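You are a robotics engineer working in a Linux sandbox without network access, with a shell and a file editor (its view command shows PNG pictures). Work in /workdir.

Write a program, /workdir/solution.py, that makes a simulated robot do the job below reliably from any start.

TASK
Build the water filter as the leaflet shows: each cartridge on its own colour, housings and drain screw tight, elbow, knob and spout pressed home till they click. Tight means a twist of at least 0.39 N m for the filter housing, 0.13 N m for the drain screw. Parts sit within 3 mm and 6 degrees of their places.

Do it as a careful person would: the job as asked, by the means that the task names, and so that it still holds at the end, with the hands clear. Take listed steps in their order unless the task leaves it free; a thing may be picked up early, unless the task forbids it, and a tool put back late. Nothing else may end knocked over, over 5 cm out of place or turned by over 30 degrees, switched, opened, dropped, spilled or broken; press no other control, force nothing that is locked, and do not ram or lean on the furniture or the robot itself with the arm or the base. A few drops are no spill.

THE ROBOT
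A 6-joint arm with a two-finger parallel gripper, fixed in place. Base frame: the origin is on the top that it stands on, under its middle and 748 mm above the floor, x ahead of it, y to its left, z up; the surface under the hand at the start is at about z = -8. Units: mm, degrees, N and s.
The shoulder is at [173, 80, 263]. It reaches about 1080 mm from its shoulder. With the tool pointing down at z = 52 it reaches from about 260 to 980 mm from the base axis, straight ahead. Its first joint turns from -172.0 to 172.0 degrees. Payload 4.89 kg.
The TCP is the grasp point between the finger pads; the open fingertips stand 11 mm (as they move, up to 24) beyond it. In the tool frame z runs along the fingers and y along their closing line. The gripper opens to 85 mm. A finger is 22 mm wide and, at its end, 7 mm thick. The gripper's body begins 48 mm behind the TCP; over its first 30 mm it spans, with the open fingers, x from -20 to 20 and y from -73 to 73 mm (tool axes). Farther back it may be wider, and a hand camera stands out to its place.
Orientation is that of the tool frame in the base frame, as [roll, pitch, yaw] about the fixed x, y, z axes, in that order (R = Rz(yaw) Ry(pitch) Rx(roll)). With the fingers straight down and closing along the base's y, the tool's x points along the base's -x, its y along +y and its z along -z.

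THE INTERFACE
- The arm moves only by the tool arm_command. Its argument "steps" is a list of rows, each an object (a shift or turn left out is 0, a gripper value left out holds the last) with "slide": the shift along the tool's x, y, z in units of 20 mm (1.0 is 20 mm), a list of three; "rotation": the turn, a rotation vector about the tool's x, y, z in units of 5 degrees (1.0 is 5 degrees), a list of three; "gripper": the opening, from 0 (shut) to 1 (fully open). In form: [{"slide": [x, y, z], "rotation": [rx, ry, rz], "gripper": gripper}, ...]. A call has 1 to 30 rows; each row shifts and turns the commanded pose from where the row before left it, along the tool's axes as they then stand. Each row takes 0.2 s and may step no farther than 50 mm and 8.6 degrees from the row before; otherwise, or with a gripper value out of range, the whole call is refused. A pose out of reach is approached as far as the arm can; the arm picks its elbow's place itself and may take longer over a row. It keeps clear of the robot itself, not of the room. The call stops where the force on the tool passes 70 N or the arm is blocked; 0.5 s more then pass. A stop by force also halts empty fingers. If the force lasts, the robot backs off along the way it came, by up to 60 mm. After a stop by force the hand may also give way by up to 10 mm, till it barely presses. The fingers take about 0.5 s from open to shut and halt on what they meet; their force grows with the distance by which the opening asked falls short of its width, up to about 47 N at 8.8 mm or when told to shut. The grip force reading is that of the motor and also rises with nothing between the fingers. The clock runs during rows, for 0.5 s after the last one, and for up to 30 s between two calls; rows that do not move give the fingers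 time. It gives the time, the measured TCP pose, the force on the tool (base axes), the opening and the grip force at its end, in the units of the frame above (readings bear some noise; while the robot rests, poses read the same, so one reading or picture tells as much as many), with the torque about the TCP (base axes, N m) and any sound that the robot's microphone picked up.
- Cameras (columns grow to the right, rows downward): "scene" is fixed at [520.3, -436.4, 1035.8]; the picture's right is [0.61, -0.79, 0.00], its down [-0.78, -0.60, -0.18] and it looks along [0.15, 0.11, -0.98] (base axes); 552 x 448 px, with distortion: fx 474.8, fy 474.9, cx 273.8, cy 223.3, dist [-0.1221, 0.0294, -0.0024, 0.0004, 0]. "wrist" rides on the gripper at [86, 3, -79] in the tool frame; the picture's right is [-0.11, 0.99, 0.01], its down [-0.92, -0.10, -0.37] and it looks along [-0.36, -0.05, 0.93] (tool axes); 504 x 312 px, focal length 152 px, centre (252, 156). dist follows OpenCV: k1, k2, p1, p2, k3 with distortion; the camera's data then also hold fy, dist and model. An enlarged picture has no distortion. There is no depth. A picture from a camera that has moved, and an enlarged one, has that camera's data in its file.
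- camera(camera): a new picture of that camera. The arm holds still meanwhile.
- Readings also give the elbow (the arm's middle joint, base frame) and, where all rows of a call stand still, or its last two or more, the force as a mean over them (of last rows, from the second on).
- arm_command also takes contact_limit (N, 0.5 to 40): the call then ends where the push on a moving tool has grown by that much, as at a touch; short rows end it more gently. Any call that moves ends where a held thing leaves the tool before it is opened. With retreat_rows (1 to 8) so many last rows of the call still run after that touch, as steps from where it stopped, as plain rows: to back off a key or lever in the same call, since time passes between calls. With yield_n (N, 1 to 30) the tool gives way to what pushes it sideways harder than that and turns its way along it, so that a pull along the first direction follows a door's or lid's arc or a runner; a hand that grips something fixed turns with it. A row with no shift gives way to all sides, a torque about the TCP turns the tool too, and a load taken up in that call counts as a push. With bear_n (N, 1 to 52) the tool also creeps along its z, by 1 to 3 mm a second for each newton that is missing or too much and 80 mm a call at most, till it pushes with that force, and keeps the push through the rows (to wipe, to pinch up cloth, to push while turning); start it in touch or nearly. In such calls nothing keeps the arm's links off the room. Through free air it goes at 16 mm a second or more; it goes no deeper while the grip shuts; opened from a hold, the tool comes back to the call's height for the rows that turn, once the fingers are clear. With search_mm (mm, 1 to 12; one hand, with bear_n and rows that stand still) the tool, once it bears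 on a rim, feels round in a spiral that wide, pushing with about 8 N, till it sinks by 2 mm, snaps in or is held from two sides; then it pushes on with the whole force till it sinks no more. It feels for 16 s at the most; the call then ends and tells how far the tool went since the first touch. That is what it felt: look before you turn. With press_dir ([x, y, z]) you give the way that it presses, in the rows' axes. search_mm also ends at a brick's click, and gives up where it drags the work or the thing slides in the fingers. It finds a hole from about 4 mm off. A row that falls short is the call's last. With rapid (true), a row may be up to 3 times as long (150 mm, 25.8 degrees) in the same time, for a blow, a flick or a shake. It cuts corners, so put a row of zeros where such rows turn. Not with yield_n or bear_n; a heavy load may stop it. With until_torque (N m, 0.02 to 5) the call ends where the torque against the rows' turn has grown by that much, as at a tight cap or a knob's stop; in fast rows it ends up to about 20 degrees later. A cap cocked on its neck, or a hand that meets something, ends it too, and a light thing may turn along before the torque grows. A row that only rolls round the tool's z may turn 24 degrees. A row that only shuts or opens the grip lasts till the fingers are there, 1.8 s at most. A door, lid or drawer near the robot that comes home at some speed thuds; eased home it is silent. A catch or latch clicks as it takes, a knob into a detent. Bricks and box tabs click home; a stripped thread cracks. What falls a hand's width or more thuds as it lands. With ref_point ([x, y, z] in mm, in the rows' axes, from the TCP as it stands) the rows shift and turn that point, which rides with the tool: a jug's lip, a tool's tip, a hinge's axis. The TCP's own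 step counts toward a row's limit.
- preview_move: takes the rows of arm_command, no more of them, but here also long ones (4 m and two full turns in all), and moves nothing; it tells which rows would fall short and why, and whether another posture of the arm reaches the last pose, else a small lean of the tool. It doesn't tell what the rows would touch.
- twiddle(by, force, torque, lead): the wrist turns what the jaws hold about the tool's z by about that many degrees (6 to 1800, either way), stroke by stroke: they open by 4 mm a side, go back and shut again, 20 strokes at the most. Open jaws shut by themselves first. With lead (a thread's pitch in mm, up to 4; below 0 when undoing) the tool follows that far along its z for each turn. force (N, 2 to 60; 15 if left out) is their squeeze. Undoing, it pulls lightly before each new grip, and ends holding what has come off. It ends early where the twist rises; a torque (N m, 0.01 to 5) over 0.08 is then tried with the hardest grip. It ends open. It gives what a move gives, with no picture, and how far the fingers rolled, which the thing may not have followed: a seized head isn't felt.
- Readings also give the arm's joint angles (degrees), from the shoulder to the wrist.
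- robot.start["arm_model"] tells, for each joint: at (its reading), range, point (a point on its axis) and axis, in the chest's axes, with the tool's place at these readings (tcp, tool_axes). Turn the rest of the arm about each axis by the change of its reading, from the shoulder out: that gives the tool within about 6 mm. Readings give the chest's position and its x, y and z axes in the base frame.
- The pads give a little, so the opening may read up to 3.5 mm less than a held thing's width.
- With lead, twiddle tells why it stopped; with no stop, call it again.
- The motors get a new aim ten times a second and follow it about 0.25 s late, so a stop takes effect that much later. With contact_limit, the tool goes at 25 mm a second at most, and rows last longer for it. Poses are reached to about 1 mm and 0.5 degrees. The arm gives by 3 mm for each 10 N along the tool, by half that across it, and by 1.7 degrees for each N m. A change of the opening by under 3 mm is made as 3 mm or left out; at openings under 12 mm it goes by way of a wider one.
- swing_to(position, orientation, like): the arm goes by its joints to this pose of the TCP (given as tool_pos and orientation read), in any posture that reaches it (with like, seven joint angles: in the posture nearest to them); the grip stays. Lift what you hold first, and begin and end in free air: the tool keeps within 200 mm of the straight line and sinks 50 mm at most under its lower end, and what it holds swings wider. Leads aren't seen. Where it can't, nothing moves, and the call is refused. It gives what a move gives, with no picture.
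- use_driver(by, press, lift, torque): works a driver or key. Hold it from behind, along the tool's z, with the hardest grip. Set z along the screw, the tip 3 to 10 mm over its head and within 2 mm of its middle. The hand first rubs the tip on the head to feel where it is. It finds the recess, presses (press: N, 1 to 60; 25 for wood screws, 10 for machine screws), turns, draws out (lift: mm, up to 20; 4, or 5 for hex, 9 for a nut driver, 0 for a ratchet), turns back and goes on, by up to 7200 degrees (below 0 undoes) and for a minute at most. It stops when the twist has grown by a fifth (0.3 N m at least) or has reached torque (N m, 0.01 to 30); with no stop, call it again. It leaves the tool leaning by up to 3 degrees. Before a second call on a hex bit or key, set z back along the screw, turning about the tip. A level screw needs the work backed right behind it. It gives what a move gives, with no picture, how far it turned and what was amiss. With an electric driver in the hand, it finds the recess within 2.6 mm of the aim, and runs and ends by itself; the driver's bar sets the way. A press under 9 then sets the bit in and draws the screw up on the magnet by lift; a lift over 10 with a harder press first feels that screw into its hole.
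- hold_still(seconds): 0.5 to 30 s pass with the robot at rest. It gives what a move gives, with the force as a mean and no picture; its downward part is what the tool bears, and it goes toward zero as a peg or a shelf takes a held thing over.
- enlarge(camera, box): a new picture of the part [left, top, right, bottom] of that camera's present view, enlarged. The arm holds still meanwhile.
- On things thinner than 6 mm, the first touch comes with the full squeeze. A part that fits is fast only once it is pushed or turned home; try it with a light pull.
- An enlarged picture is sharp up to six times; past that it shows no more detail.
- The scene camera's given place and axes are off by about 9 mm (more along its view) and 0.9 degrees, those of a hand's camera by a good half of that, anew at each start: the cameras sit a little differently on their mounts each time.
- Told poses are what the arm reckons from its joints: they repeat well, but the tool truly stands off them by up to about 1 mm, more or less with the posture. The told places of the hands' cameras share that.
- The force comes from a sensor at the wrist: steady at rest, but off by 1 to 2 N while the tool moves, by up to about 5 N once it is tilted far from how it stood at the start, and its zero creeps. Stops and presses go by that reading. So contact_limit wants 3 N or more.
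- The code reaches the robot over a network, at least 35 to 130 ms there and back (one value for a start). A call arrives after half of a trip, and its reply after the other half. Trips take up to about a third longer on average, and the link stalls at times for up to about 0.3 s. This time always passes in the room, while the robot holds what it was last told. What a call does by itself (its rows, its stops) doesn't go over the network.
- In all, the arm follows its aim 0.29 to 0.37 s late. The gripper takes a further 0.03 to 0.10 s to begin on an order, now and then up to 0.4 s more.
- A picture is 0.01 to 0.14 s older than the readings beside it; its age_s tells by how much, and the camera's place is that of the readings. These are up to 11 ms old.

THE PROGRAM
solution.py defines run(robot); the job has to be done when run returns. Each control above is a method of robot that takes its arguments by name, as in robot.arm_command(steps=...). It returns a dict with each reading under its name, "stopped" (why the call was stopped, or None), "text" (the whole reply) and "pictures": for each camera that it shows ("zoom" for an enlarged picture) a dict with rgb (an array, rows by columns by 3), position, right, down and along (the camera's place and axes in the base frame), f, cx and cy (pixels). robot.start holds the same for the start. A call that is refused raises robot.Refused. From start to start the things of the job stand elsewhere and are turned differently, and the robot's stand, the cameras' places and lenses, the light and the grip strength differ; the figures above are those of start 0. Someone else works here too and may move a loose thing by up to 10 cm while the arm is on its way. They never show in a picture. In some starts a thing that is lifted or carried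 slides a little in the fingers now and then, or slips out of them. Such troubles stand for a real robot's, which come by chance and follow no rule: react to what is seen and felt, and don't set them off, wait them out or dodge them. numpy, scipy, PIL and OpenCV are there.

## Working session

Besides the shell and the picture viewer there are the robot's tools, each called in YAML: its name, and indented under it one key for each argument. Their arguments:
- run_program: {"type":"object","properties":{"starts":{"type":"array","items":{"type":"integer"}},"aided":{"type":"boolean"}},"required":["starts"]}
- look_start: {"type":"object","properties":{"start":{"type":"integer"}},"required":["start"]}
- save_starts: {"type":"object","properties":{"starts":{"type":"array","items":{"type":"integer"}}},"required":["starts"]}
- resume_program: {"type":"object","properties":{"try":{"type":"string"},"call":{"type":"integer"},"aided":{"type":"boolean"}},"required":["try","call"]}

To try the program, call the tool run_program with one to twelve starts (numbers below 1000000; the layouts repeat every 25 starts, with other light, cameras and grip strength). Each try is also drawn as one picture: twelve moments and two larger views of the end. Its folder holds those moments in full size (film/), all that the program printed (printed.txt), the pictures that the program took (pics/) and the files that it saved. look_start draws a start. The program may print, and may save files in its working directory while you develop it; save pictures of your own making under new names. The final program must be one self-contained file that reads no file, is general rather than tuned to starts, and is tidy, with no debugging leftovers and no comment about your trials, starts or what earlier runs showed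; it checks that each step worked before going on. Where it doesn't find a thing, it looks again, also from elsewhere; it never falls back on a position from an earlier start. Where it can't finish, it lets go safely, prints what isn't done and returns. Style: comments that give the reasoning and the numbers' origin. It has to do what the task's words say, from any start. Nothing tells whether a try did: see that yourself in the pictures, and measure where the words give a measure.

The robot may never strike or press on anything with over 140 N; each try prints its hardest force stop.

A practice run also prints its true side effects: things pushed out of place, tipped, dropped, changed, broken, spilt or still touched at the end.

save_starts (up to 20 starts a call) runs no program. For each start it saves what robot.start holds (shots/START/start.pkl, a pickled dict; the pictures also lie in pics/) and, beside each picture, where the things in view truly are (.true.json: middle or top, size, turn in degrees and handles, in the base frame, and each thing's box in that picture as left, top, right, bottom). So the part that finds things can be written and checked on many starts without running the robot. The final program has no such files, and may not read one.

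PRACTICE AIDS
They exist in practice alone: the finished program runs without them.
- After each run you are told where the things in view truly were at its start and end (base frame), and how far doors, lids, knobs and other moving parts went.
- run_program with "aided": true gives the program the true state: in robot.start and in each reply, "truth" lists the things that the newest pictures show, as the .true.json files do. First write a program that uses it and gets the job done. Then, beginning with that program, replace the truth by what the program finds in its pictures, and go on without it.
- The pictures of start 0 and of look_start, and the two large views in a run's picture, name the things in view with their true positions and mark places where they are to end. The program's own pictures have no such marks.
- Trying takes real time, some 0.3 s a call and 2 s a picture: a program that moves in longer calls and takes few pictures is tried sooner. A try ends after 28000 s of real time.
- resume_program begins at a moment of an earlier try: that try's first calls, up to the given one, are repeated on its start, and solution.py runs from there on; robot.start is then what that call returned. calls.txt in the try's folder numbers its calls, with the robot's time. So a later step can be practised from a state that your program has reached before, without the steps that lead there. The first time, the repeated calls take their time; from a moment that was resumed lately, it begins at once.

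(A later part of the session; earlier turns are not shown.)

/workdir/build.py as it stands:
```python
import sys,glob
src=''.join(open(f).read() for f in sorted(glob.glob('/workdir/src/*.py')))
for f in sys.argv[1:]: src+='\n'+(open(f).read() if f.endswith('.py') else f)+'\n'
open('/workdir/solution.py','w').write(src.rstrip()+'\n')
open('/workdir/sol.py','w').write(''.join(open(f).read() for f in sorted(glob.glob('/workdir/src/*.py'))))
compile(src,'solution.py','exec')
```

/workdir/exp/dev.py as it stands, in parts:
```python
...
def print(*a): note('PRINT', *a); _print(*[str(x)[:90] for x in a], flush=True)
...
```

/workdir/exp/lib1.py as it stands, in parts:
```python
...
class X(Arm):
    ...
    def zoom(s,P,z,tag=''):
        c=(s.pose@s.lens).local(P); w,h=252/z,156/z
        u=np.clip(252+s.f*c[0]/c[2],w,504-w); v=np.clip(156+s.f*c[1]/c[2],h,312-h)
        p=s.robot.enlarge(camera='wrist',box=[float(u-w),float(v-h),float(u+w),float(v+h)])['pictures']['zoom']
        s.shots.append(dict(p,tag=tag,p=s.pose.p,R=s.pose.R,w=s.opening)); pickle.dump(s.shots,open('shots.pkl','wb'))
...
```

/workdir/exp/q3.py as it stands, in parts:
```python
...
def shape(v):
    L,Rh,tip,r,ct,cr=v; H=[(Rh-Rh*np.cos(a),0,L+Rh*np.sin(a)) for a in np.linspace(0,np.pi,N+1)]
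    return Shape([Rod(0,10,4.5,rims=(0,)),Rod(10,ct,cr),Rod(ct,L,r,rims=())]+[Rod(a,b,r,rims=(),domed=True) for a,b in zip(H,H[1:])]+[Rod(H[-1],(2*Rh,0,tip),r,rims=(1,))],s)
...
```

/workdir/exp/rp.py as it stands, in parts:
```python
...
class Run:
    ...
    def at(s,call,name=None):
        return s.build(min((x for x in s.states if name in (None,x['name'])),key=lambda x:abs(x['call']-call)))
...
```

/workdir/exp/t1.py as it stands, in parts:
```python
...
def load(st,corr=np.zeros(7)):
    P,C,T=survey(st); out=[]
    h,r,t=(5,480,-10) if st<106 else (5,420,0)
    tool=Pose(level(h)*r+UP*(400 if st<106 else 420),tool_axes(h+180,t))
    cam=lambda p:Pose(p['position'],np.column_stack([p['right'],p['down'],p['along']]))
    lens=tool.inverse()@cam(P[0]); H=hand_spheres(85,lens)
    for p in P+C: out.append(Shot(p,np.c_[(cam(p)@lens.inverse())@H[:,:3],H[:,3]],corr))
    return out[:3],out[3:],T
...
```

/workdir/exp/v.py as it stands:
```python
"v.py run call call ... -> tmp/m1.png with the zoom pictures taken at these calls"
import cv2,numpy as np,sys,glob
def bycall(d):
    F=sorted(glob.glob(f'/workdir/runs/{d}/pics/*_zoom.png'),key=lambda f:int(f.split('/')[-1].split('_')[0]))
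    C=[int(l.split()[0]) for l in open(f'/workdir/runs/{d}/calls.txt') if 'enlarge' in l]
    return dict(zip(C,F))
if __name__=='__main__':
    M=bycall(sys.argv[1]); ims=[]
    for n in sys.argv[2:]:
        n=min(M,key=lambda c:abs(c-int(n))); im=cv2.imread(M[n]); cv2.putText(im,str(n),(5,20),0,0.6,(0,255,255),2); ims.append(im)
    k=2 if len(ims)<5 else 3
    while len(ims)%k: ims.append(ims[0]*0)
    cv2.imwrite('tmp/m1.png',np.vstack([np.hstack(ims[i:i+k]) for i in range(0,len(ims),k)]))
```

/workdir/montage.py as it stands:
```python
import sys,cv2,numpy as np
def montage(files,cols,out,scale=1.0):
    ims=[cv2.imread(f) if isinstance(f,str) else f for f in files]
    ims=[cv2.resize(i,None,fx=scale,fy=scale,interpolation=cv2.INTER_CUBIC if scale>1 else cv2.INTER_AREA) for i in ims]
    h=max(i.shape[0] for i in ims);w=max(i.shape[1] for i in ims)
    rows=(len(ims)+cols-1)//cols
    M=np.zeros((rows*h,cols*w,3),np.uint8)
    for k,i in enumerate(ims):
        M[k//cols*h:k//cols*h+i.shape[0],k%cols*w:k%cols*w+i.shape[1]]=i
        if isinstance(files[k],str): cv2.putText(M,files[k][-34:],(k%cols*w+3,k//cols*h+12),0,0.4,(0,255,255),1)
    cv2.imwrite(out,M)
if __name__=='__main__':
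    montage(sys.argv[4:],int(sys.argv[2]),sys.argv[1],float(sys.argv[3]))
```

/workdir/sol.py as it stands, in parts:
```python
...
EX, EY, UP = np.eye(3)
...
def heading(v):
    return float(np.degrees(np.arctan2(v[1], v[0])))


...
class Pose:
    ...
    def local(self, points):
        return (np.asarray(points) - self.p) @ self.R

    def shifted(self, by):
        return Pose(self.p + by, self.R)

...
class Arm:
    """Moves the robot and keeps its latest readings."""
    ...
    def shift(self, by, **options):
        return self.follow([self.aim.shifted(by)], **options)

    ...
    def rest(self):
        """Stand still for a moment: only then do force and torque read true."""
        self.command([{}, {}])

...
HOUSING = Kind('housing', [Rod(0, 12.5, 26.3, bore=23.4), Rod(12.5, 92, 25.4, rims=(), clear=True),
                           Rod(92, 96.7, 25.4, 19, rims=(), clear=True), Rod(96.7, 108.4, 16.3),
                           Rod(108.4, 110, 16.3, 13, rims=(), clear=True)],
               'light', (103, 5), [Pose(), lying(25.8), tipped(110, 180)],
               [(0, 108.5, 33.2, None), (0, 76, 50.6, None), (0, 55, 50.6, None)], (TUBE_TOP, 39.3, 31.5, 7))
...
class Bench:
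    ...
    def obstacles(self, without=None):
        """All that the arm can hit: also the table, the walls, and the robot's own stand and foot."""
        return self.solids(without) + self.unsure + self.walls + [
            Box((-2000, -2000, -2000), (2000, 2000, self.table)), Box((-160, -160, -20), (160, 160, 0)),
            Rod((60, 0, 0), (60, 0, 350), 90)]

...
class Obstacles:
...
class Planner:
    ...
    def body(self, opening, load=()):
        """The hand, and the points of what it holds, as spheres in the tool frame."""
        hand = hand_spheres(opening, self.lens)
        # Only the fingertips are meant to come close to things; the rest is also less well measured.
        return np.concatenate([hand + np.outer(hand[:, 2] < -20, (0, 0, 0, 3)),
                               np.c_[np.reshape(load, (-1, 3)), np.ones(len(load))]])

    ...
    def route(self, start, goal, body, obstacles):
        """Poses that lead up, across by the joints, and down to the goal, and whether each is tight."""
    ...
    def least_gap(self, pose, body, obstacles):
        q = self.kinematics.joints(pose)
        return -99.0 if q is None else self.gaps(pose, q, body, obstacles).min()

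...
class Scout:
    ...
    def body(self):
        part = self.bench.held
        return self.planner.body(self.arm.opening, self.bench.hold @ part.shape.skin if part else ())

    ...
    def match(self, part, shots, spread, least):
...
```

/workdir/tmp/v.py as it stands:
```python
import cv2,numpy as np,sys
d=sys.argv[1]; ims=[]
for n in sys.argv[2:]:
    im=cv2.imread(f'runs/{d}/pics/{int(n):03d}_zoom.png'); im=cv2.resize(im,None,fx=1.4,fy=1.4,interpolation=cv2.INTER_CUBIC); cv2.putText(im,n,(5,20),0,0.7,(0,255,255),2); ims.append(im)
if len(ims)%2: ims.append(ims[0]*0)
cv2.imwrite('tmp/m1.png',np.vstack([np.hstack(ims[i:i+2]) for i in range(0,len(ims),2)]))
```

```bash
cd /workdir && cut -c1-420 runs/026_start0/printed.txt | head; cat exp/t7.py; cat exp/data.py | head -40
```

```text
{'stopped': None, 'text': 'every row is in reach', 'every row is in reach': '', 'truth': [{'name': 'filter base', 'centre': [732.0, -354.0, 17.0], 'size': [283.0, 141.0, 50.0], 'yaw': -43.0, 'tilt': 0, 'foot_top_z': [-8.0, 42.0]}, {'name': 'seal ring', 'centre': [530.0, -347.0, 7.0], 'size': [61.0, 61.0, 5.0], 'yaw': 141.0, 'tilt': 0, 'foot_top_z': [4.0, 10.0]}, {'name': 'core tube', 'centre': [856.0, -679.0, 52.0], 
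{'stopped': None, 'text': 'every row is in reach', 'every row is in reach': '', 'truth': [{'name': 'filter base', 'centre': [732.0, -354.0, 17.0], 'size': [283.0, 141.0, 50.0], 'yaw': -43.0, 'tilt': 0, 'foot_top_z': [-8.0, 42.0]}, {'name': 'seal ring', 'centre': [530.0, -347.0, 7.0], 'size': [61.0, 61.0, 5.0], 'yaw': 141.0, 'tilt': 0, 'foot_top_z': [4.0, 10.0]}, {'name': 'core tube', 'centre': [856.0, -679.0, 52.0], 
{'stopped': None, 'text': 'every row is in reach', 'every row is in reach': '', 'truth': [{'name': 'filter base', 'centre': [732.0, -354.0, 17.0], 'size': [283.0, 141.0, 50.0], 'yaw': -43.0, 'tilt': 0, 'foot_top_z': [-8.0, 42.0]}, {'name': 'seal ring', 'centre': [530.0, -347.0, 7.0], 'size': [61.0, 61.0, 5.0], 'yaw': 141.0, 'tilt': 0, 'foot_top_z': [4.0, 10.0]}, {'name': 'core tube', 'centre': [856.0, -679.0, 52.0], 
{'stopped': None, 'text': 'every row is in reach', 'every row is in reach': '', 'truth': [{'name': 'filter base', 'centre': [732.0, -354.0, 17.0], 'size': [283.0, 141.0, 50.0], 'yaw': -43.0, 'tilt': 0, 'foot_top_z': [-8.0, 42.0]}, {'name': 'seal ring', 'centre': [530.0, -347.0, 7.0], 'size': [61.0, 61.0, 5.0], 'yaw': 141.0, 'tilt': 0, 'foot_top_z': [4.0, 10.0]}, {'name': 'core tube', 'centre': [856.0, -679.0, 52.0], 
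{'stopped': None, 'text': 'every row is in reach', 'every row is in reach': '', 'truth': [{'name': 'filter base', 'centre': [732.0, -354.0, 17.0], 'size': [283.0, 141.0, 50.0], 'yaw': -43.0, 'tilt': 0, 'foot_top_z': [-8.0, 42.0]}, {'name': 'seal ring', 'centre': [530.0, -347.0, 7.0], 'size': [61.0, 61.0, 5.0], 'yaw': 141.0, 'tilt': 0, 'foot_top_z': [4.0, 10.0]}, {'name': 'core tube', 'centre': [856.0, -679.0, 52.0], 
{'stopped': None, 'text': "would fall short: row 28, 29, 30 (row 28: the arm would meet the robot's body; short by 4.0 mm and 1.0 degrees; no clear posture reaches the last pose from here; it does with the tool turned by [6.0, 14.0, 0.0] degrees about the base axes)", 'would fall short': "row 28, 29, 30 (row 28: the arm would meet the robot's body; short by 4.0 mm and 1.0 degrees; no clear posture reaches the last po
import sys,time; sys.path+=['.','exp']
from data import *
import types
np.set_printoptions(precision=0,suppress=True)
import sol; sol.note=lambda *a:0
def setup(st):
    b=pickle.load(open('tmp/bench%s.pkl'%st,'rb')); start=pickle.load(open('shots/%d/start.pkl'%(st%25),'rb'))
    for p in b.parts: p.kind=[k for k,_ in KIT if k.name==p.kind.name][0]
    f=Fitter(types.SimpleNamespace(start=start)); f.bench=f.planner.bench=b
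    b.discs=[CARTRIDGES[int(at[0]/76)+1] for at in BOSSES]; b.centre=b.base.p; b.held=None;
    return f
desc=lambda t:'%.0f/%.0f'%(wrap(heading(t.y)+90-heading(t.p)-180),np.degrees(np.arcsin(t.x[2])))
def dry(f):
    b=f.bench; out=[]; t0=time.time(); T=[t0]
    def transfer(part,m):
        g,goal=m.grasp,m.goal; line='|%s %s>%s c%.0f/%.0f'%(part.kind.name.split()[-1][:4],desc(g.tool),desc(goal@g.hold.inverse()),g.cost,m.cost)
        try: f.planner.route(g.tool.shifted(20*UP),goal.shifted((20+part.scale*(part.kind.entry-part.kind.rest))*UP)@g.hold.inverse(),f.planner.body(g.width,g.hold@part.shape.skin),Obstacles(b.obstacles(part)))
        except Trouble: line+=' NOROUTE'
        part.pose=goal
        if not f.over_seat(part,goal): line+=' (table)'
        if time.time()-T[0]>4: line+=' %.0fs'%(time.time()-T[0])
        T[0]=time.time()
        if m.cost>25 or line.count(' ')>2 or part.kind in (ELBOW,): out.append(line)
    def locate(part):
        part.seated=part.fast=part.at is not None and f.sits(part); part.proud=0
        if part.seated: part.pose=b.seat(part,part.kind.home)
    def recover(part,t): raise SystemExit(part.kind.name+' FAIL '+str(t))
    f.transfer,f.locate,f.recover=transfer,locate,recover
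    try: out.append(str(f.build()))
    except SystemExit as e: out.append(str(e))
    return ' '.join(out)+' total %.0fs'%(time.time()-t0)
def one(st): return '%d: '%st+dry(setup(st))
if __name__=='__main__':
    from multiprocessing import Pool
    STARTS=list(range(200,212))+[214,215,217,222]
    for l in Pool(2).imap(one,[int(a) for a in sys.argv[1:]] or STARTS): print(l,flush=True)
import json,glob,pickle,os,numpy as np,cv2
from sol import *
def files(d): return sorted(glob.glob(d+'/pics/*_zoom.png'),key=lambda f:int(f.split('/')[-1].split('_')[0]))
def pic(f):
    p=json.load(open(f[:-4]+'.json')); p['rgb']=cv2.imread(f)[...,::-1].copy(); return p
def truth(d):
    a,b=json.load(open(d+'/truth.json')); U=[]
    for t in list(b)+a:
        if not any(u['name']==t['name'] and np.linalg.norm(np.subtract(u['centre'],t['centre']))<30 for u in U): U.append(t)
    return U
def folder(st): return os.path.dirname(sorted(glob.glob(f'/workdir/runs/*_start{st}/log.pkl'))[-1])
def survey(st,n=9):
    d=folder(st); L=pickle.load(open(d+'/log.pkl','rb')); F=iter(files(d)); lens=Pose(*L['lens']); p,R,s,c=L['cal']; out=[]
    for rows,cols,tp,tR,w in L['log'][:n]:
        out.append(Shot(mosaic([[pic(next(F)) for i in range(cols)] for j in range(rows)]),carried(Pose(tp,tR),hand_spheres(w,lens)),c))
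    return out,Pose(p,R),s,truth(d)
def panoramas(d,n=5):
    "the first n panoramas of a run without log.pkl, calibrated; -> shots, base, scale"
    import types
    st=int(d.split('start')[-1]); f=Fitter(types.SimpleNamespace(start=pickle.load(open('/workdir/shots/%d/start.pkl'%(st%25),'rb')))); lens=f.camera.lens
    F=iter(files(d)); out=[]
    for k in range(n):
        m=mosaic([[pic(next(F)) for i in range(3)] for j in range(3)])
        out.append(Shot(m,carried(camera_pose(m)@lens.inverse(),hand_spheres(85.,lens)+(0,0,0,2)),np.zeros(7)))
    c='/workdir/tmp/cal_%s.pkl'%os.path.basename(d)
    if not os.path.exists(c):
        b,s,_=find_base(out[:1]); b,s,cor=calibrate(b,s,out,np.zeros(7),(18,6,2)); pickle.dump((b.p,b.R,s,cor),open(c,'wb'))
    p,R,s,cor=pickle.load(open(c,'rb'))
    for x in out: x.correct(cor)
    return out,Pose(p,R),s
def shot_at(d,call,opening=85.):
    "the shot that ends with this call, rebuilt from the pictures alone"
    import types; from v import bycall
    st=int(d.split('start')[-1]); lens=Fitter(types.SimpleNamespace(start=pickle.load(open('/workdir/shots/%d/start.pkl'%(st%25),'rb')))).camera.lens
    M=bycall(d); T=[pic(M[call])]
    while call-1 in M and pic(M[call-1])['f']==T[0]['f']: call-=1; T.insert(0,pic(M[call]))
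    n=sum(t['cy']==T[0]['cy'] for t in T); m=mosaic([T[i:i+n] for i in range(0,len(T),n)])
    return Shot(m,carried(camera_pose(m)@lens.inverse(),hand_spheres(opening,lens)),pickle.load(open('/workdir/tmp/cal_%s.pkl'%d,'rb'))[3])
```

```bash
cd /workdir && d=runs/024_start211; grep -n "PART" $d/notes.txt | sed -n 6,11p; awk '/PART 8 /{p=1} /PART 9 /{p=0} p' $d/notes.txt | cut -c1-200 | head -100
```

```text
87:210 #152 PART 5 core tube -76.0
102:239 #172 PART 6 orange cartridge 76.0
116:272 #193 PART 7 black cartridge 0.0
130:304 #215 PART 8 white cartridge -76.0
170:444 #305 PART 9 housing 76.0
195:545 #351 PART 10 housing 0.0
304 #215 PART 8 white cartridge -76.0
304 #215   plan az 157 tilt 0 -> az 165 tilt 0 cost 1 2 [ 720.2 -115.5   40.7]
309 #217   match white cartridge 1 0.73 [0.  0.  0.4] 0.3 TRUE[-0.4 -1.  -1.3] tilt 0
316 #221   gripped 43.7 43.3 [-0.1  0.1  1.2] 62.5
316 #222   match white cartridge 1 0.85 [-0.1 -0.1  0.3] 0.4 TRUE[-0.4 -1.9 -1.6] tilt 0
319 #224     STOP stopped in row 4: the held thing left the tool; the commanded pose is now the measured one
319 #224 PRINT white cartridge: it has slipped out of the jaws
322 #226   slow way out
328 #231   rival 0.21 0.32 [10.2  8.1  0.8]
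328 #231   match white cartridge 2 0.32 [11.5  7.7 -0. ] 1.0 TRUE[  25.1   18.3 -130.2] tilt 36
338 #238   candidate white cartridge 0.52 [914.5 -82.3  43.9] -0.7460435604788291
360 #242   match white cartridge 2 0.53 [ 0.4 -0.6  0. ] 1.7 TRUE[-1.9 -3.1  2.1] tilt 36
360 #242   sits [ 95.1 173.  -45.8] lean 41.6 yaw 0.0
360 #242   plan az 228 tilt 0 -> az 150 tilt -41 cost 10 14 [ 720.2 -115.5   40.7]
363 #244   match white cartridge 1 0.63 [0.  0.1 0.2] 0.4 TRUE[-1.9 -3.1  1.9] tilt 36
370 #248   gripped 42.9 43.3 [ 0.3 -0.1  0.9] 62.4
370 #250   rival 0.41 0.67 [ 4.1 -5.7  0.4]
370 #250   match white cartridge 1 0.67 [ 3.9 -5.5  0.1] 1.2 TRUE[-4.8 -0.7  0.8] tilt 37
378 #255   in hand 0.30 0.67 aside 3.1 [-0.9 -0.1  3.6] [ 0.  -2.1 -0.3] TRUE[-0.2  3.4 -2.3] tilt 11 TRUE[-2.6  5.2 -0.3] tilt 11
378 #256   base 0.66 [ 0.  -0.1 -0. ] 0.22 [ 754.5 -205.    -5.2]
378 #257   guide 0.74 [ 0. -0.  0.]
381 #260   over [  0.7  -0.1 103.7] -0.4
384 #262   down [ 0.3  1.4 84.2] [ 0.7  2.7 -1.1] stopped in row 4: the force on the tool 
388 #264   searched [ 0.3  1.4 84.2] [0.6 3.  0.9]
398 #274     wriggled [-1.5  2.6  0. ] [-1.2  2.8  1.4] [0.9 2.9 2.6]
400 #276   down [-2.1  4.7 78.6] [-0.1  3.8 -1.8] stopped in row 3: the force on the tool 
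403 #278   searched [-2.1  4.7 78.6] [0.1 3.  0.7]
408 #280   down [-0.3  3.   6.6] [1.3 1.1 0.3] stopped in row 6: the force on the tool 
412 #282   searched [-0.3  3.   6.6] [0.9 0.9 0.4]
419 #289     wriggled [3. 0. 0.] [ 1.2 -0.5  1.5] [-2.3 -0.3  3.4]
426 #294   in hand 0.60 0.68 aside 0.5 [ 0.5 -0.  -0.1] [-0.   0.   0.1] TRUE[-2.1  5.2 -0.3] tilt 9 TRUE[-1.7  5.  -0.1] tilt 9
426 #295   base 0.67 [-0.1  0.1 -0. ] 0.01 [ 754.5 -205.    -5.2]
426 #296   guide 0.68 [-0.1  0.1  0. ]
430 #299   over [ -0.2   0.4 103.5] -0.5
438 #302   down [-0.5  0.1  2. ] [1.  1.3 0.7] stopped in row 8: the force on the tool 
440 #303   slow way out
444 #305   match white cartridge 1 0.88 [-1.3 -0.3  0.5] 1.1 TRUE[-0.2 -1.4 -1.2] tilt 0
444 #305   sits [-0.6 -1.2  0.5] lean 1.1 yaw 0.0
444 #305   sits [-0.6 -1.2  0.5] lean 1.1 yaw 0.0
444 #305   proud 0.5
```

```bash
cd /workdir && d=runs/024_start218; awk '/PART 15 /{p=1} p' $d/notes.txt | cut -c1-220 | head -70
```

```text
1211 #699 PART 15 spout 100.0
1211 #699   plan az 178 tilt -10 -> az 52 tilt -14 cost 3 10 [ 640.6 -207.6   31. ]
1217 #701   match spout 1 0.61 [-0.2 -0.  -0. ] 0.1 
1224 #705   gripped 9.4 9.3 [-1.1 -0.5  0.6] 76.5
1224 #706   match spout 1 0.67 [ 1.  -0.1 -0.6] 1.2 
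1234 #712   in hand 0.19 0.47 aside 40.9 [20.   0.3 10.1] [-0.4 35.8  0.6]  
1234 #713   base 0.13 [1.2 0.3 0. ] 0.50 [ 583.  -105.3   -1.4]
1238 #714   tight [ 644.6 -202.7  245. ]
1244 #720   base sought 0.52 [26.5 42.  -0. ] 16.57 [608.3 -63.6  -1.4]
1256 #725   in hand 0.35 0.46 aside 2.8 [-0.7  0.3  3.4] [-0.2 -2.3  0.4]  
1256 #726   base 0.45 [ 0.4 -0.6 -0. ] 0.92 [608.6 -64.2  -1.4]
1256 #727   guide 0.15 [-0.3 -0.2  0. ]
1256 #727 PRINT spout: held like this, it leaves the hand no room
1261 #730   slow way out
1265 #732   match spout 1 0.18 [-2.4  0.7 -1.5] 0.9 
1265 #733   base 0.34 [-0.3  0.2 -0. ] 0.66 [608.3 -63.9  -1.4]
1271 #738   match spout 2 0.17 [ 0.3 -0.5  1.2] 1.3 
1279 #745   candidate spout 0.47 [ 710.6 -213.2   15.5] -0.04068575850982974
1314 #750   match spout 2 0.56 [-0.2 -0.5 -1.3] 1.8 
1314 #750   sits [ 36.4  40.2 -86.4] lean 94.1 yaw -93.9
1314 #750   plan az 62 tilt 40 -> az 185 tilt -54 cost 25 35 [ 694.2 -144.5   31. ]
1318 #753   match spout 1 0.46 [ 0.   0.3 -0.1] 0.8 
1328 #757   gripped 9.4 9.3 [0.3 0.5 0.4] 77.1
1328 #759   match spout 1 0.47 [ 0. -1.  0.] 3.1 
1338 #764   in hand 0.50 0.44 aside 1.7 [-0.6 -0.4  0.5] [ 0.6 -0.7 -0.5]  
1338 #765   base 0.61 [ 0.1  1.1 -0. ] 0.85 [608.4 -62.9  -1.4]
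1338 #766   guide 0.87 [ 0.  -0.2 -0. ]
1341 #769   over [ 0.3 -0.3 12.3] 0.5
1343 #770   down [ 0.5  0.1 10.1] [0.9 1.  1. ] stopped in row 4: the force on the tool 
1353 #780     wriggled [-1.5  2.6  0. ] [-1.2  2.2 -0.3] [1.5 1.2 0.6]
1355 #782   down [-0.9  2.   0. ] [1.4 0.4 0.9] None
1359 #785   rival 0.36 0.55 [-9.3 -1.3 -1.1]
1359 #785   match spout 1 0.55 [-7.1 -3.1 -2.1] 1.8 
1359 #785   sits [ 5.6 -5.4 -2.1] lean 1.8 yaw 0.6
1359 #786   base 0.56 [-0.9 -1.3  0. ] 0.90 [607.5 -64.4  -1.4]
1366 #790   match spout 2 0.33 [-0.  -1.4 -1. ] 1.1 
1376 #798   candidate spout 0.43 [666.4 -42.5  34.1] -0.0001851467833200048
1399 #803   match spout 2 0.51 [ 0.2  2.1 -2.5] 2.2 
1399 #803   sits [-109.4  -63.5  -69.1] lean 91.8 yaw 151.1
1399 #803 PRINT spout: no way to grip it
1409 #810   match spout 2 0.35 [0.6 0.3 2.6] 0.8 
1418 #816   candidate spout 0.25 [617.4 -27.4  39. ] 0.2903820853800119
1453 #821   match spout 2 0.11 [-0.4  0.2  1.9] 0.7 
1453 #821   candidate spout 0.24 [710.3 -59.   44.8] -0.13560746313536867
1458 #826   match spout 2 0.19 [ 0.3  1.1 -0.6] 1.3 
1458 #826   candidate spout 0.23 [571.1  -8.1  34. ] -4.1035762664342706e-05
1465 #830   match spout 2 0.36 [ 2.  -1.2 -3.3] 2.2 
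1465 #830   candidate spout 0.23 [531.1   6.9  33.6] -0.000394874111128149
1472 #836   match spout 2 0.13 [ 0.1  1.1 -0.1] 0.4 
1492 #877   candidate spout 0.36 [575.2  -1.7  33.6] -0.0004945427468503839
1529 #883   match spout 2 0.32 [-0.   1.2  0.3] 1.4 
1529 #883   candidate spout 0.35 [537.6 -38.   34.1] -0.0006687123328529929
1565 #888   match spout 2 0.28 [ 0.1 -0.5 -0.6] 1.0 
1565 #888   candidate spout 0.29 [1062.7  -35.2   -7.9] 0.17060114777034643
1572 #893   match spout 2 0.13 [ 0.7 -0.4 -1. ] 1.0 
1572 #893   candidate spout 0.29 [958.  -30.3   4.6] 0.4857797454155713
1577 #897   match spout 2 0.20 [ 0.6  0.1 -1.1] 1.0 
1577 #897 PRINT spout: it is nowhere to be seen
1584 #902   match spout 2 0.26 [ 0.9 -0.4  1.5] 1.0 
1592 #909   candidate spout 0.24 [ 649.7 -180.8   36.7] -0.2791653456470573
1628 #915   match spout 2 0.14 [-0.8  0.8 -0.2] 0.4 
1628 #915   candidate spout 0.24 [547.8 -41.5  33.6] 0.00023048676208877738
1638 #919   rival 0.11 0.20 [14.3 -2.2 -3.9]
1638 #919   match spout 2 0.20 [12.4 -2.5 -0.7] 1.1 
1638 #919   candidate spout 0.22 [ 714.2 -101.8   43.7] -0.008409108551300396
1644 #924   match spout 2 0.12 [-1.   0.6  0.7] 1.6 
1659 #964   candidate spout 0.30 [613.1 -41.6  34.1] 0.00031231461795596044
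1697 #970   match spout 2 0.25 [-1.  -0.4 -0.6] 0.7 
1697 #970   candidate spout 0.28 [736.  -85.6  35.1] -0.026874801717009417
1703 #976   match spout 2 0.20 [-0.4  0.7 -2.5] 1.9 
```

```bash
cd /workdir; d=runs/024_start218; sed -n 697,716p $d/calls.txt; grep -n "base 0" $d/notes.txt | awk -F'#' '$2+0>600 && $2+0<714' | tail -5; export OMP_NUM_THREADS=1 OPENBLAS_NUM_THREADS=1
cat > tmp/a.py <<'EOF'
import sys; sys.path+=['exp']
from rp import *
R=Run('024_start218'); f,args,x=R.at(706,'match'); start=f.arm.pose.shifted(20*UP); q=f.arm.q
f,args,x=R.at(711,'sight_hold'); b=f.bench; goal=f.arm.pose; f.arm.q=q
O=Obstacles(b.obstacles(b.held))
for pose,t in f.planner.route(start,goal,f.body(),O): print(pose.p,'az %.0f'%heading(pose.x),(pose@b.hold).p,'%.0f'%f.planner.least_gap(pose,f.body(),O),t)
print([ (p.pose@p.shape.skin).max(0)[2] for p in b.parts if p.kind is HOUSING],[p.pose.p for p in b.parts if p.kind is HOUSING])
EOF
python3 tmp/a.py
cat > solution.py <<'EOF'
def run(robot):
    print(robot.start['text'][:600])
EOF
```

```text
697 1207.5 s arm_command
698 1211.1 s arm_command
699 1211.2 s enlarge
700 1217.1 s arm_command
701 1217.2 s enlarge
702 1218.9 s arm_command
703 1221.8 s arm_command
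704 1223.1 s arm_command
705 1224.4 s arm_command
706 1224.4 s enlarge
707 1226.1 s arm_command
708 1232.8 s arm_command
709 1233.7 s arm_command
710 1233.8 s enlarge
711 1233.9 s enlarge
712 1234.0 s enlarge
713 1234.3 s enlarge
714 1237.7 s arm_command
715 1240.7 s arm_command
716 1240.7 s enlarge
298:1126 #642   base 0.62 [ 0.5 -0.   0. ] 0.14 [ 581.7 -105.6   -1.4]
306:1140 #652   base 0.62 [-0.1  0.2  0. ] 0.20 [ 582.2 -105.5   -1.4]
322:1178 #675   base 0.61 [-0.8 -0.6 -0. ] 0.06 [ 581.4 -106.1   -1.4]
332:1194 #688   base 0.65 [-0.6  0.1  0. ] 0.07 [ 581.8 -105.6   -1.4]
347:1234 #713   base 0.13 [1.2 0.3 0. ] 0.50 [ 583.  -105.3   -1.4]
[ 829.2 -278.2  178.3] az 178 [ 823.6 -277.7   53.8] 37 False
[ 829.2 -278.2  207.1] az 178 [ 823.6 -277.7   82.5] 41 False
[ 829.2 -278.2  235.8] az 178 [ 823.6 -277.7  111.3] 41 False
[ 829.2 -278.2  264.6] az 178 [ 823.6 -277.7  140. ] 41 False
[ 829.2 -278.2  264.6] az 178 [ 823.6 -277.7  140. ] 41 False
[ 821.5 -274.3  264.6] az 172 [ 813.9 -272.1  140.1] 46 False
[ 813.7 -270.4  264.5] az 166 [ 804.5 -266.5  140.2] 53 False
[ 805.7 -266.6  264.4] az 160 [ 795.2 -261.1  140.3] 60 False
[ 797.6 -262.8  264.3] az 154 [ 786.  -255.8  140.3] 67 False
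[ 789.4 -258.9  264.1] az 148 [ 777.1 -250.7  140.3] 76 False
[ 781.1 -255.2  264.1] az 142 [ 768.3 -245.7  140.4] 83 False
[ 772.7 -251.4  264. ] az 136 [ 759.6 -241.   140.4] 82 False
[ 764.2 -247.7  264. ] az 130 [ 751.1 -236.5  140.5] 82 False
[ 755.5 -244.   264. ] az 124 [ 742.6 -232.4  140.5] 82 False
[ 746.8 -240.3  264. ] az 118 [ 734.2 -228.5  140.5] 82 False
[ 738.  -236.7  264. ] az 112 [ 725.9 -224.9  140.5] 81 False
[ 729.1 -233.1  264.1] az 106 [ 717.6 -221.7  140.5] 81 False
[ 720.1 -229.5  264.2] az 100 [ 709.3 -218.8  140.4] 81 False
[ 711.  -226.   264.3] az 94 [ 701.  -216.2  140.4] 81 False
[ 701.9 -222.6  264.4] az 88 [ 692.6 -214.   140.3] 81 False
[ 692.6 -219.1  264.4] az 83 [ 684.2 -212.2  140.2] 80 False
[ 683.3 -215.7  264.5] az 77 [ 675.7 -210.7  140.1] 80 False
[ 674.  -212.4  264.5] az 71 [ 667.  -209.6  140. ] 80 False
[ 664.5 -209.1  264.4] az 65 [ 658.2 -208.8  139.9] 80 False
[ 655.  -205.9  264.3] az 59 [ 649.2 -208.3  139.7] 79 False
[ 645.5 -202.7  264.1] az 53 [ 640.1 -208.2  139.7] 79 False
[ 645.5 -202.7  264.1] az 53 [ 640.1 -208.2  139.7] 79 False
[ 645.5 -202.7  238.1] az 53 [ 640.1 -208.2  113.6] 38 False
[ 645.5 -202.7  212. ] az 53 [ 640.1 -208.2   87.6] 37 False
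[ 645.5 -202.7  186. ] az 53 [ 640.1 -208.2   61.5] 20 False
[ 645.5 -202.7  186. ] az 53 [ 640.1 -208.2   61.5] 20 False
[np.float64(153.50516087924066), np.float64(153.48933556840532), np.float64(153.47368688156402)] [array([ 663.1, -136.9,   33.1]), array([597.9, -85.2,  33.1]), array([532.6, -33.6,  33.1])]
```

```bash
cd /workdir && rm -f tmp/m1.png; python3 exp/v.py 024_start218 699 701 706 710 711 712 713; ls runs/024_start218/film
```

```text
00_0s.png
01_103s.png
02_153s.png
03_256s.png
04_358s.png
05_563s.png
06_785s.png
07_1135s.png
08_1325s.png
09_1644s.png
10_1944s.png
11_2247s.png
```

View /workdir/tmp/m1.png

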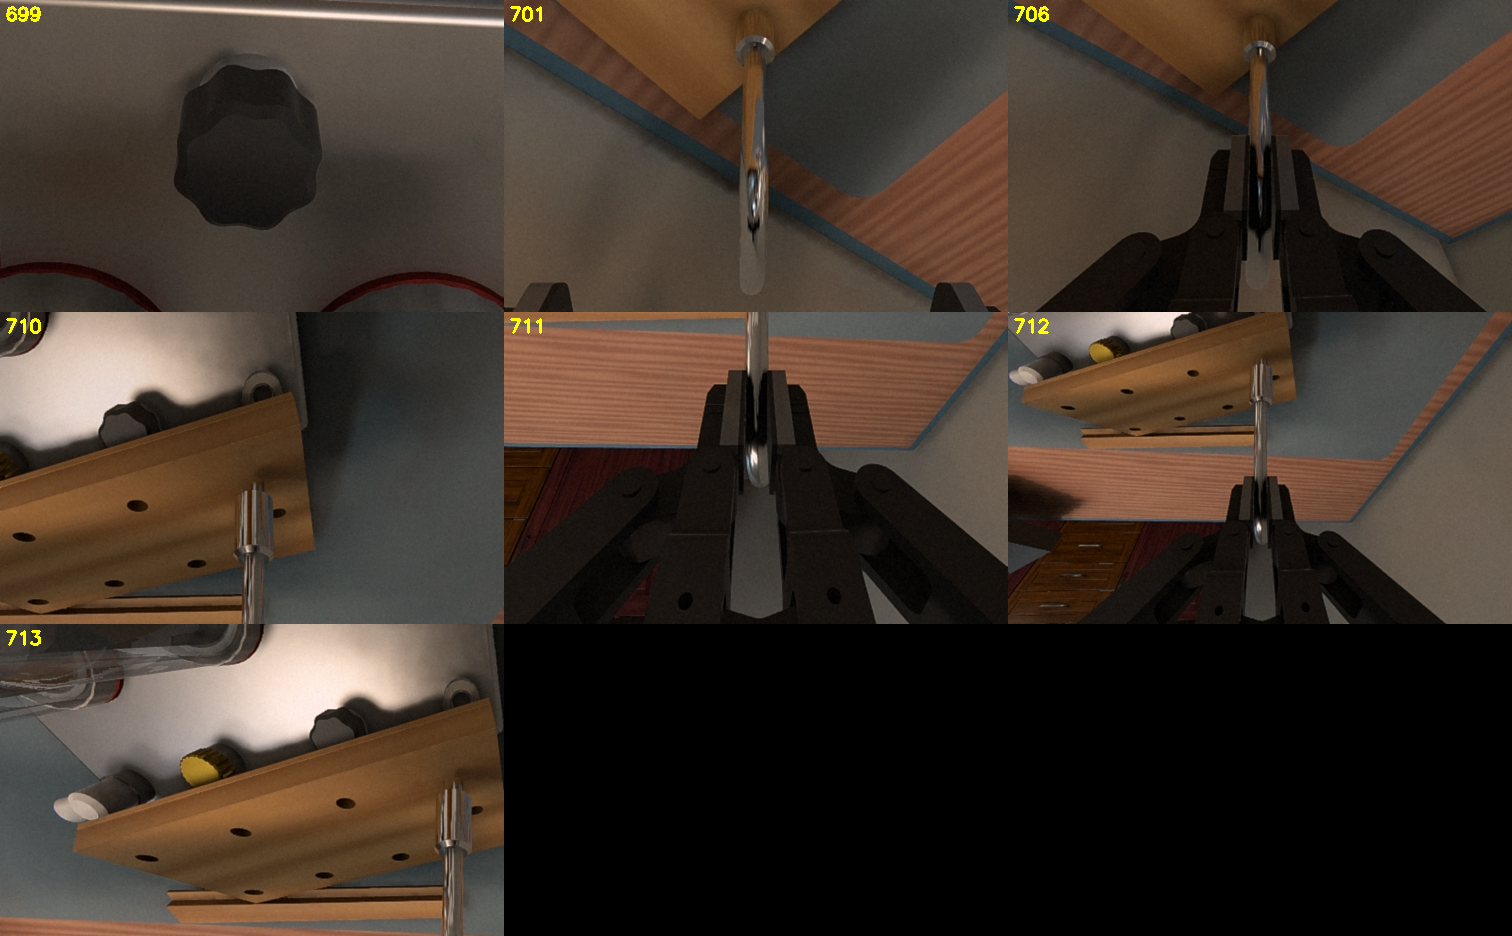

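```bash
cd /workdir; cat > exp/e31.py <<'EOF'
def note(*a): pass
def run(robot):
    np.set_printoptions(precision=2, suppress=True)
    import pickle
    robot.start['arm_model']=pickle.load(open('/workdir/shots/0/start.pkl','rb'))['arm_model'] if 'arm_model' not in robot.start else robot.start['arm_model']
    r=robot.arm_command(steps=[{},{}]); r['arm_model']=robot.start['arm_model']; robot.start.update(r)
    arm=Arm(robot); print(arm.pose.p,arm.force,arm.torque)
    arm.shift(20*UP,contact_limit=12); print(arm.pose.p,arm.force,arm.torque)
    for k in range(4):
        arm.rest(); print('rest',arm.pose.p,arm.force,arm.torque); robot.enlarge(camera='wrist',box=[168,80,336,184])
        arm.shift(15*UP)
EOF
python3 build.py exp/e31.py; grep -n "base" runs/024_start220/notes.txt | awk '{print}' | cut -c1-120 | tail -25
```

```text
120:290 #214   base 0.79 [ 0.3 -0.1 -0. ] 0.04 [ 688.2 -111.7   -2.3]
134:320 #236   base 0.79 [ 0.1 -0.1 -0. ] 0.07 [ 688.1 -111.6   -2.3]
148:352 #257   base 0.72 [ 0.2 -0.1 -0. ] 0.07 [ 688.1 -111.6   -2.3]
162:388 #281   base 0.75 [ 0.4 -0.1  0. ] 0.41 [ 688.4 -111.7   -2.3]
171:407 #294   base 0.66 [ 0.3 -0.3 -0. ] 0.24 [ 688.7 -112.    -2.3]
190:515 #334   base 0.31 [0.5 0.9 0. ] 0.70 [ 689.2 -111.2   -2.3]
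191:521 #339   base sought 0.62 [ 6.9  9.8 -0. ] 8.16 [ 695.6 -102.3   -2.3]
193:530 #348   base 0.74 [ 0.   0.2 -0. ] 0.01 [ 695.6 -102.1   -2.3]
202:552 #362   base 0.60 [ 2.8 -1.5 -0. ] 0.37 [ 698.  -103.4   -2.3]
218:661 #402   base 0.37 [0.2 0.1 0. ] 1.46 [ 698.2 -103.3   -2.3]
221:663 #406   base 0.36 [-0.6  1.  -0. ] 1.32 [ 697.7 -102.2   -2.3]
229:679 #420   base 0.46 [-1.4  0.2  0. ] 1.83 [ 696.6 -101.5   -2.3]
234:693 #427   base 0.58 [-0.1  0.8 -0. ] 2.59 [ 696.5 -100.7   -2.3]
251:798 #462   base 0.56 [-2.1 -0.  -0. ] 1.96 [ 694.3 -100.7   -2.3]
260:809 #472   base 0.64 [-0.4 -0.5 -0. ] 0.60 [ 694.2 -101.4   -2.3]
333:1343 #756   base 0.43 [-0.6  0.8 -0. ] 0.14 [ 693.6 -100.6   -2.3]
341:1360 #774   base 0.54 [-0.2 -1.1 -0. ] 0.32 [ 694.2 -101.    -2.3]
349:1384 #790   base 0.57 [-0.1  0.2 -0. ] 0.05 [ 694.1 -100.8   -2.3]
357:1397 #801   base 0.67 [-0.5 -0.  -0. ] 0.13 [ 693.9 -100.6   -2.3]
373:1445 #826   base 0.60 [ 0.4 -0.3  0. ] 0.07 [ 694.3 -100.9   -2.3]
381:1460 #836   base 0.68 [ 1.4 -0.4  0. ] 0.53 [ 695.7 -101.2   -2.3]
396:1500 #859   base 0.55 [ 0.3 -0.6  0. ] 0.14 [ 696.  -101.9   -2.3]
404:1516 #870   base 0.68 [-0.2  0.1  0. ] 0.11 [ 696.  -101.4   -2.3]
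414:1536 #883 FINAL filter base [ 0.  0. 21.] turn 0 tilt 0
430:1536 #883 FINAL filter base [ 0.  0. 21.] turn 0 tilt 0
```

resume_program:
  try: "024_start218"
  call: 705
  aided: true

```text
start 218: the program ran to its end; ended at 1235 s after 14 calls; force stops 0; side effects: wf spout is still touched; picture: runs/027_start218/film.png
truly, at the start (base frame, mm): filter base middle [587.0, -109.0, 22.0], turned -38.0 degrees; seal ring middle [405.0, -142.0, 14.0], turned 124.0 degrees; core tube middle [700.0, -446.0, 54.0], turned -134.0 degrees; sediment cartridge middle [347.0, -3.0, 43.0], turned -64.0 degrees; seal ring middle [480.0, -200.0, 14.0], turned 131.0 degrees; core tube middle [750.0, -400.0, 54.0], turned 137.0 degrees; carbon cartridge middle [617.0, 9.0, 43.0], turned 17.0 degrees; seal ring middle [553.0, -257.0, 14.0], turned 161.0 degrees; core tube middle [800.0, -353.0, 54.0], turned 105.0 degrees; resin cartridge middle [387.0, 121.0, 43.0], turned 94.0 degrees; filter housing middle [367.0, -233.0, 26.0], turned -56.0 degrees; filter housing middle [461.0, 55.0, 26.0], turned -37.0 degrees; filter housing middle [344.0, 206.0, 26.0], turned -28.0 degrees; inlet elbow middle [793.0, -158.0, 6.0], turned -35.0 degrees; drain screw middle [515.0, -371.0, 11.0], turned 88.0 degrees; flow knob middle [807.0, -421.0, 13.0], turned -168.0 degrees
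truly, at the end (base frame, mm): filter base middle [582.0, -105.0, 22.0], turned -38.0 degrees; sediment cartridge middle [532.0, -34.0, 84.0], turned -65.0 degrees; carbon cartridge middle [597.0, -85.0, 84.0], turned -8.0 degrees; resin cartridge middle [662.0, -137.0, 84.0], turned 68.0 degrees; filter housing middle [663.0, -137.0, 93.0], turned 9.0 degrees; filter housing middle [598.0, -85.0, 93.0], turned -125.0 degrees; filter housing middle [533.0, -34.0, 93.0], turned 159.0 degrees; inlet elbow middle [463.0, -67.0, 47.0], turned -38.0 degrees; drain screw middle [522.0, -114.0, 41.0], turned 32.0 degrees; filter spout middle [853.0, -278.0, 152.0], turned 87.0 degrees; filter parts block middle [769.0, -363.0, 79.0], turned -32.0 degrees; seal rest middle [480.0, -203.0, 5.0], turned -37.0 degrees
[ 829.3 -278.1  129.6] [-1.  -0.6  0.8] [ 0.02 -0.09  0.01]
[ 830.1 -277.5  149.2] [-0.5  0.4 -3.6] [ 0.22 -0.25 -0.02]
rest [ 830.1 -277.7  149.2] [-0.6  0.3 -3.4] [ 0.15 -0.17 -0.05]
rest [ 829.7 -278.1  163.9] [ 0.1  0.1 -3.6] [ 0.25 -0.13 -0.01]
rest [ 830.  -278.1  179. ] [-0.5 -0.1 -3.8] [ 0.26 -0.24 -0.01]
rest [ 829.9 -277.8  193.9] [ 0.1  0.  -3.7] [ 0.26 -0.15  0.  ]
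```

```bash
cd /workdir && export OMP_NUM_THREADS=1 OPENBLAS_NUM_THREADS=1; cat > tmp/a.py <<'EOF'
import sys; sys.path+=['exp']
from rp import *
R=Run('024_start218'); f,args,x=R.at(706,'match'); p=args[0]; print(p.pose.p,p.pose.z*57,heading(p.pose.x)); f.match(*args); print(repr(p.pose.p.tolist()),repr(p.pose.R.tolist()),p.pose.z*57, f.bench.rack.pose.p, heading(f.bench.rack.pose.x), f.bench.rack.pose.local(p.pose.p)/p.scale, p.scale)
EOF
python3 tmp/a.py; sed -n 172,232p runs/024_start220/notes.txt | cut -c1-170; python3 -c "
from montage import montage
import cv2,glob
montage([cv2.imread(f) for f in sorted(glob.glob('runs/027_start218/pics/*zoom.png'))],2,'tmp/m1.png')"
```

```text
[ 824.  -278.3    5.1] [ 4.4 -0.1 56.8] -1.8763802983648399
  match spout 1 0.67 [ 1.  -0.1 -0.6] 1.2 
[823.5896082570712, -277.7261816052698, 5.032840662541613] [[0.9939834033610815, 0.04931207306510486, 0.09780241966711714], [-0.04897363994208405, 0.9987828839811235, -0.005859458778125021], [-0.09797232483484423, 0.0010344642918926992, 0.9951886019494415]] [ 5.6 -0.3 56.7] [ 747.9 -346.7    7. ] 42.31654836585578 [93.5  0.  -1.8] 1.0945358173444142
418 #299   turned 330 [ 0.2 -0.3  5.3] [-0.3 -0.1  0.8] 0.02 36.0 16.8 None
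429 #301   turned 660 [0.6 0.1 3.1] [-0.1 -1.1  0.4] 0.05 36.0 16.9 None
450 #305   turned 990 [-0.1  0.2  1.6] [-0.6 -0.1 -6.3] 0.02 36.0 16.5 None
473 #309   turned 1293 [0.1 0.  2.1] [ 0.6  0.7 -0.4] -0.07 36.0 16.7 stopped in row 3: the torque grew by the
481 #312     twist -163.4 0.12 [-3.3 -0.2 10.2]
482 #313     twist -161.7 0.29 [-2.5  0.5 11.1]
483 #314     twist -159.7 0.44 [-3.2  0.1 11. ]
484 #315     twist -158.0 0.54 [-0.9 -0.4  9.9]
485 #316     twist -156.3 0.62 [1.2 0.2 9.4]
488 #319   match housing 1 0.62 [ 1.  -1.1  0.9] 0.5 TRUE[-0.4  0.6 -1.1] tilt 0
488 #319   sits [ 1.4 -0.2  0.9] lean 0.5 yaw 0.0
488 #319   proud 0.9
488 #319 PART 10 housing 0.0
488 #319   plan az 138 tilt 50 -> az 165 tilt -40 cost 10 13 [706.9 -94.4  39.7]
498 #322   match housing 1 0.61 [-0.4 -1.   0.1] 0.5 TRUE[-0.1 -0.  -0.2] tilt 90
507 #326   gripped 54.2 54.1 [-0.2 -0.6 -0.6] 47.8
507 #328   match housing 1 0.62 [-0.1  0.3  0.2] 0.9 TRUE[-0.1 -0.3 -0.5] tilt 90
515 #333   in hand 0.16 0.50 aside 11.0 [-11.9  -0.4   8.4] [ 0.6  0.2 -0.8] TRUE[15.1 -5.1  1.3] tilt 2 TRUE[ 1.3 -0.9  0.2] tilt 2
515 #334   base 0.31 [0.5 0.9 0. ] 0.70 [ 689.2 -111.2   -2.3]
521 #339   base sought 0.62 [ 6.9  9.8 -0. ] 8.16 [ 695.6 -102.3   -2.3]
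530 #346   in hand 0.19 0.61 aside 7.7 [5.4 0.6 3.9] [-0.6  0.4  1.3] TRUE[ 0.3  0.1 -5.9] tilt 3 TRUE[ 1.6 -1.3  0.5] tilt 3
530 #348   base 0.74 [ 0.   0.2 -0. ] 0.01 [ 695.6 -102.1   -2.3]
530 #349   guide 0.77 [-0.3  0.1  0. ]
534 #352   over [ 0.5 -1.  91. ] 0.7
541 #355   down [ 0.5 -0.3  1.3] [-0.3 -1.   2.5] stopped in row 7: the force on the tool 
544 #358   match housing 1 0.61 [ 0.4 -0.1  3.7] 1.1 TRUE[ 2.8 -0.9 -2.2] tilt 0
544 #358   sits [0.3 0.3 3.7] lean 1.1 yaw 0.0
544 #358   sits [0.3 0.3 3.7] lean 1.1 yaw 0.0
544 #358   proud 12.0
544 #358   stroke 330
552 #362   base 0.60 [ 2.8 -1.5 -0. ] 0.37 [ 698.  -103.4   -2.3]
564 #367   turned 330 [ 3.2 -1.2  5.9] [0.3 0.  0.3] -0.01 36.0 17.1 None
575 #369   turned 660 [ 3.7 -1.5  3.6] [3.5 0.2 0. ] 0.04 36.0 17.4 None
597 #373   turned 990 [ 3.  -1.7  1.1] [ 0.1 -0.7 -9.3] 0.02 36.0 16.9 None
618 #377   turned 1295 [ 3.8 -2.   2.4] [ 1.1 -0.5 -0.4] -0.12 36.0 17.5 stopped in row 3: the torque grew by the
625 #380     twist -163.7 0.4 [-0.1  0.8  6.2]
626 #381     twist -162.2 0.62 [-1.9 -0.2  8.7]
631 #384   match housing 1 0.63 [ 1.  -0.8  0.5] 0.2 TRUE[-0.6  0.3 -0.7] tilt 0
631 #384   sits [1.2 0.3 0.5] lean 0.2 yaw 0.0
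631 #384   proud 0.5
631 #384 PART 11 housing -76.0
631 #384   plan az 50 tilt 60 -> az 165 tilt -30 cost 18 23 [671.2 -22.7  39.7]
642 #387   match housing 1 0.55 [ 0.4 -0.9  0.1] 0.3 TRUE[-0.1  0.3 -0.3] tilt 90
651 #391   gripped 35.3 35.5 [-2.3  1.1  2.2] 47.4
651 #392   match housing 1 0.60 [-0.4  0.   0.5] 0.7 TRUE[ 0.3  0.2 -0.8] tilt 90
661 #400   in hand 0.20 0.62 aside 15.5 [-6.6 -0.7  2.7] [ 0.4 -8.9 -0.7] TRUE[ 8.8 -3.2 -0.4] tilt 8 TRUE[ 2.2 -0.6 -1.3] tilt 8
661 #402   base 0.37 [0.2 0.1 0. ] 1.46 [ 698.2 -103.3   -2.3]
661 #403   guide 0.47 [ 0.1  0.2 -0. ]
663 #405   in hand 0.54 0.55 aside 0.7 [0.4 0.  0.1] [ 0.1  0.2 -0. ] TRUE[ 1.2 -1.  -1.8] tilt 1 TRUE[ 1.5 -1.1 -1.5] tilt 1
663 #406   base 0.36 [-0.6  1.  -0. ] 1.32 [ 697.7 -102.2   -2.3]
663 #407   guide 0.49 [0.3 0.4 0. ]
666 #410   over [-0.1  0.1 91.1] 0.1
674 #413   down [0.1 0.  6.8] [0.2 0.7 1.5] stopped in row 6: the force on the tool 
676 #415   searched [0.1 0.  6.8] [ 1.4  0.3 -0.1]
679 #418   rival 0.40 0.60 [5.8 1.6 4.8]
679 #418   match housing 1 0.60 [4.8 3.1 3.3] 1.3 TRUE[ 0.  -1.4 -1.8] tilt 0
679 #418   sits [-0.1  5.7  3.3] lean 1.3 yaw 0.0
679 #420   base 0.46 [-1.4  0.2  0. ] 1.83 [ 696.6 -101.5   -2.3]
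684 #424   match housing 2 0.47 [2.8 1.6 0.6] 1.6 TRUE[ 0.8 -0.8  0.9] tilt 0
684 #424   sits [0.  3.2 0.6] lean 1.6 yaw 0.0
684 #424   proud 9.0
```

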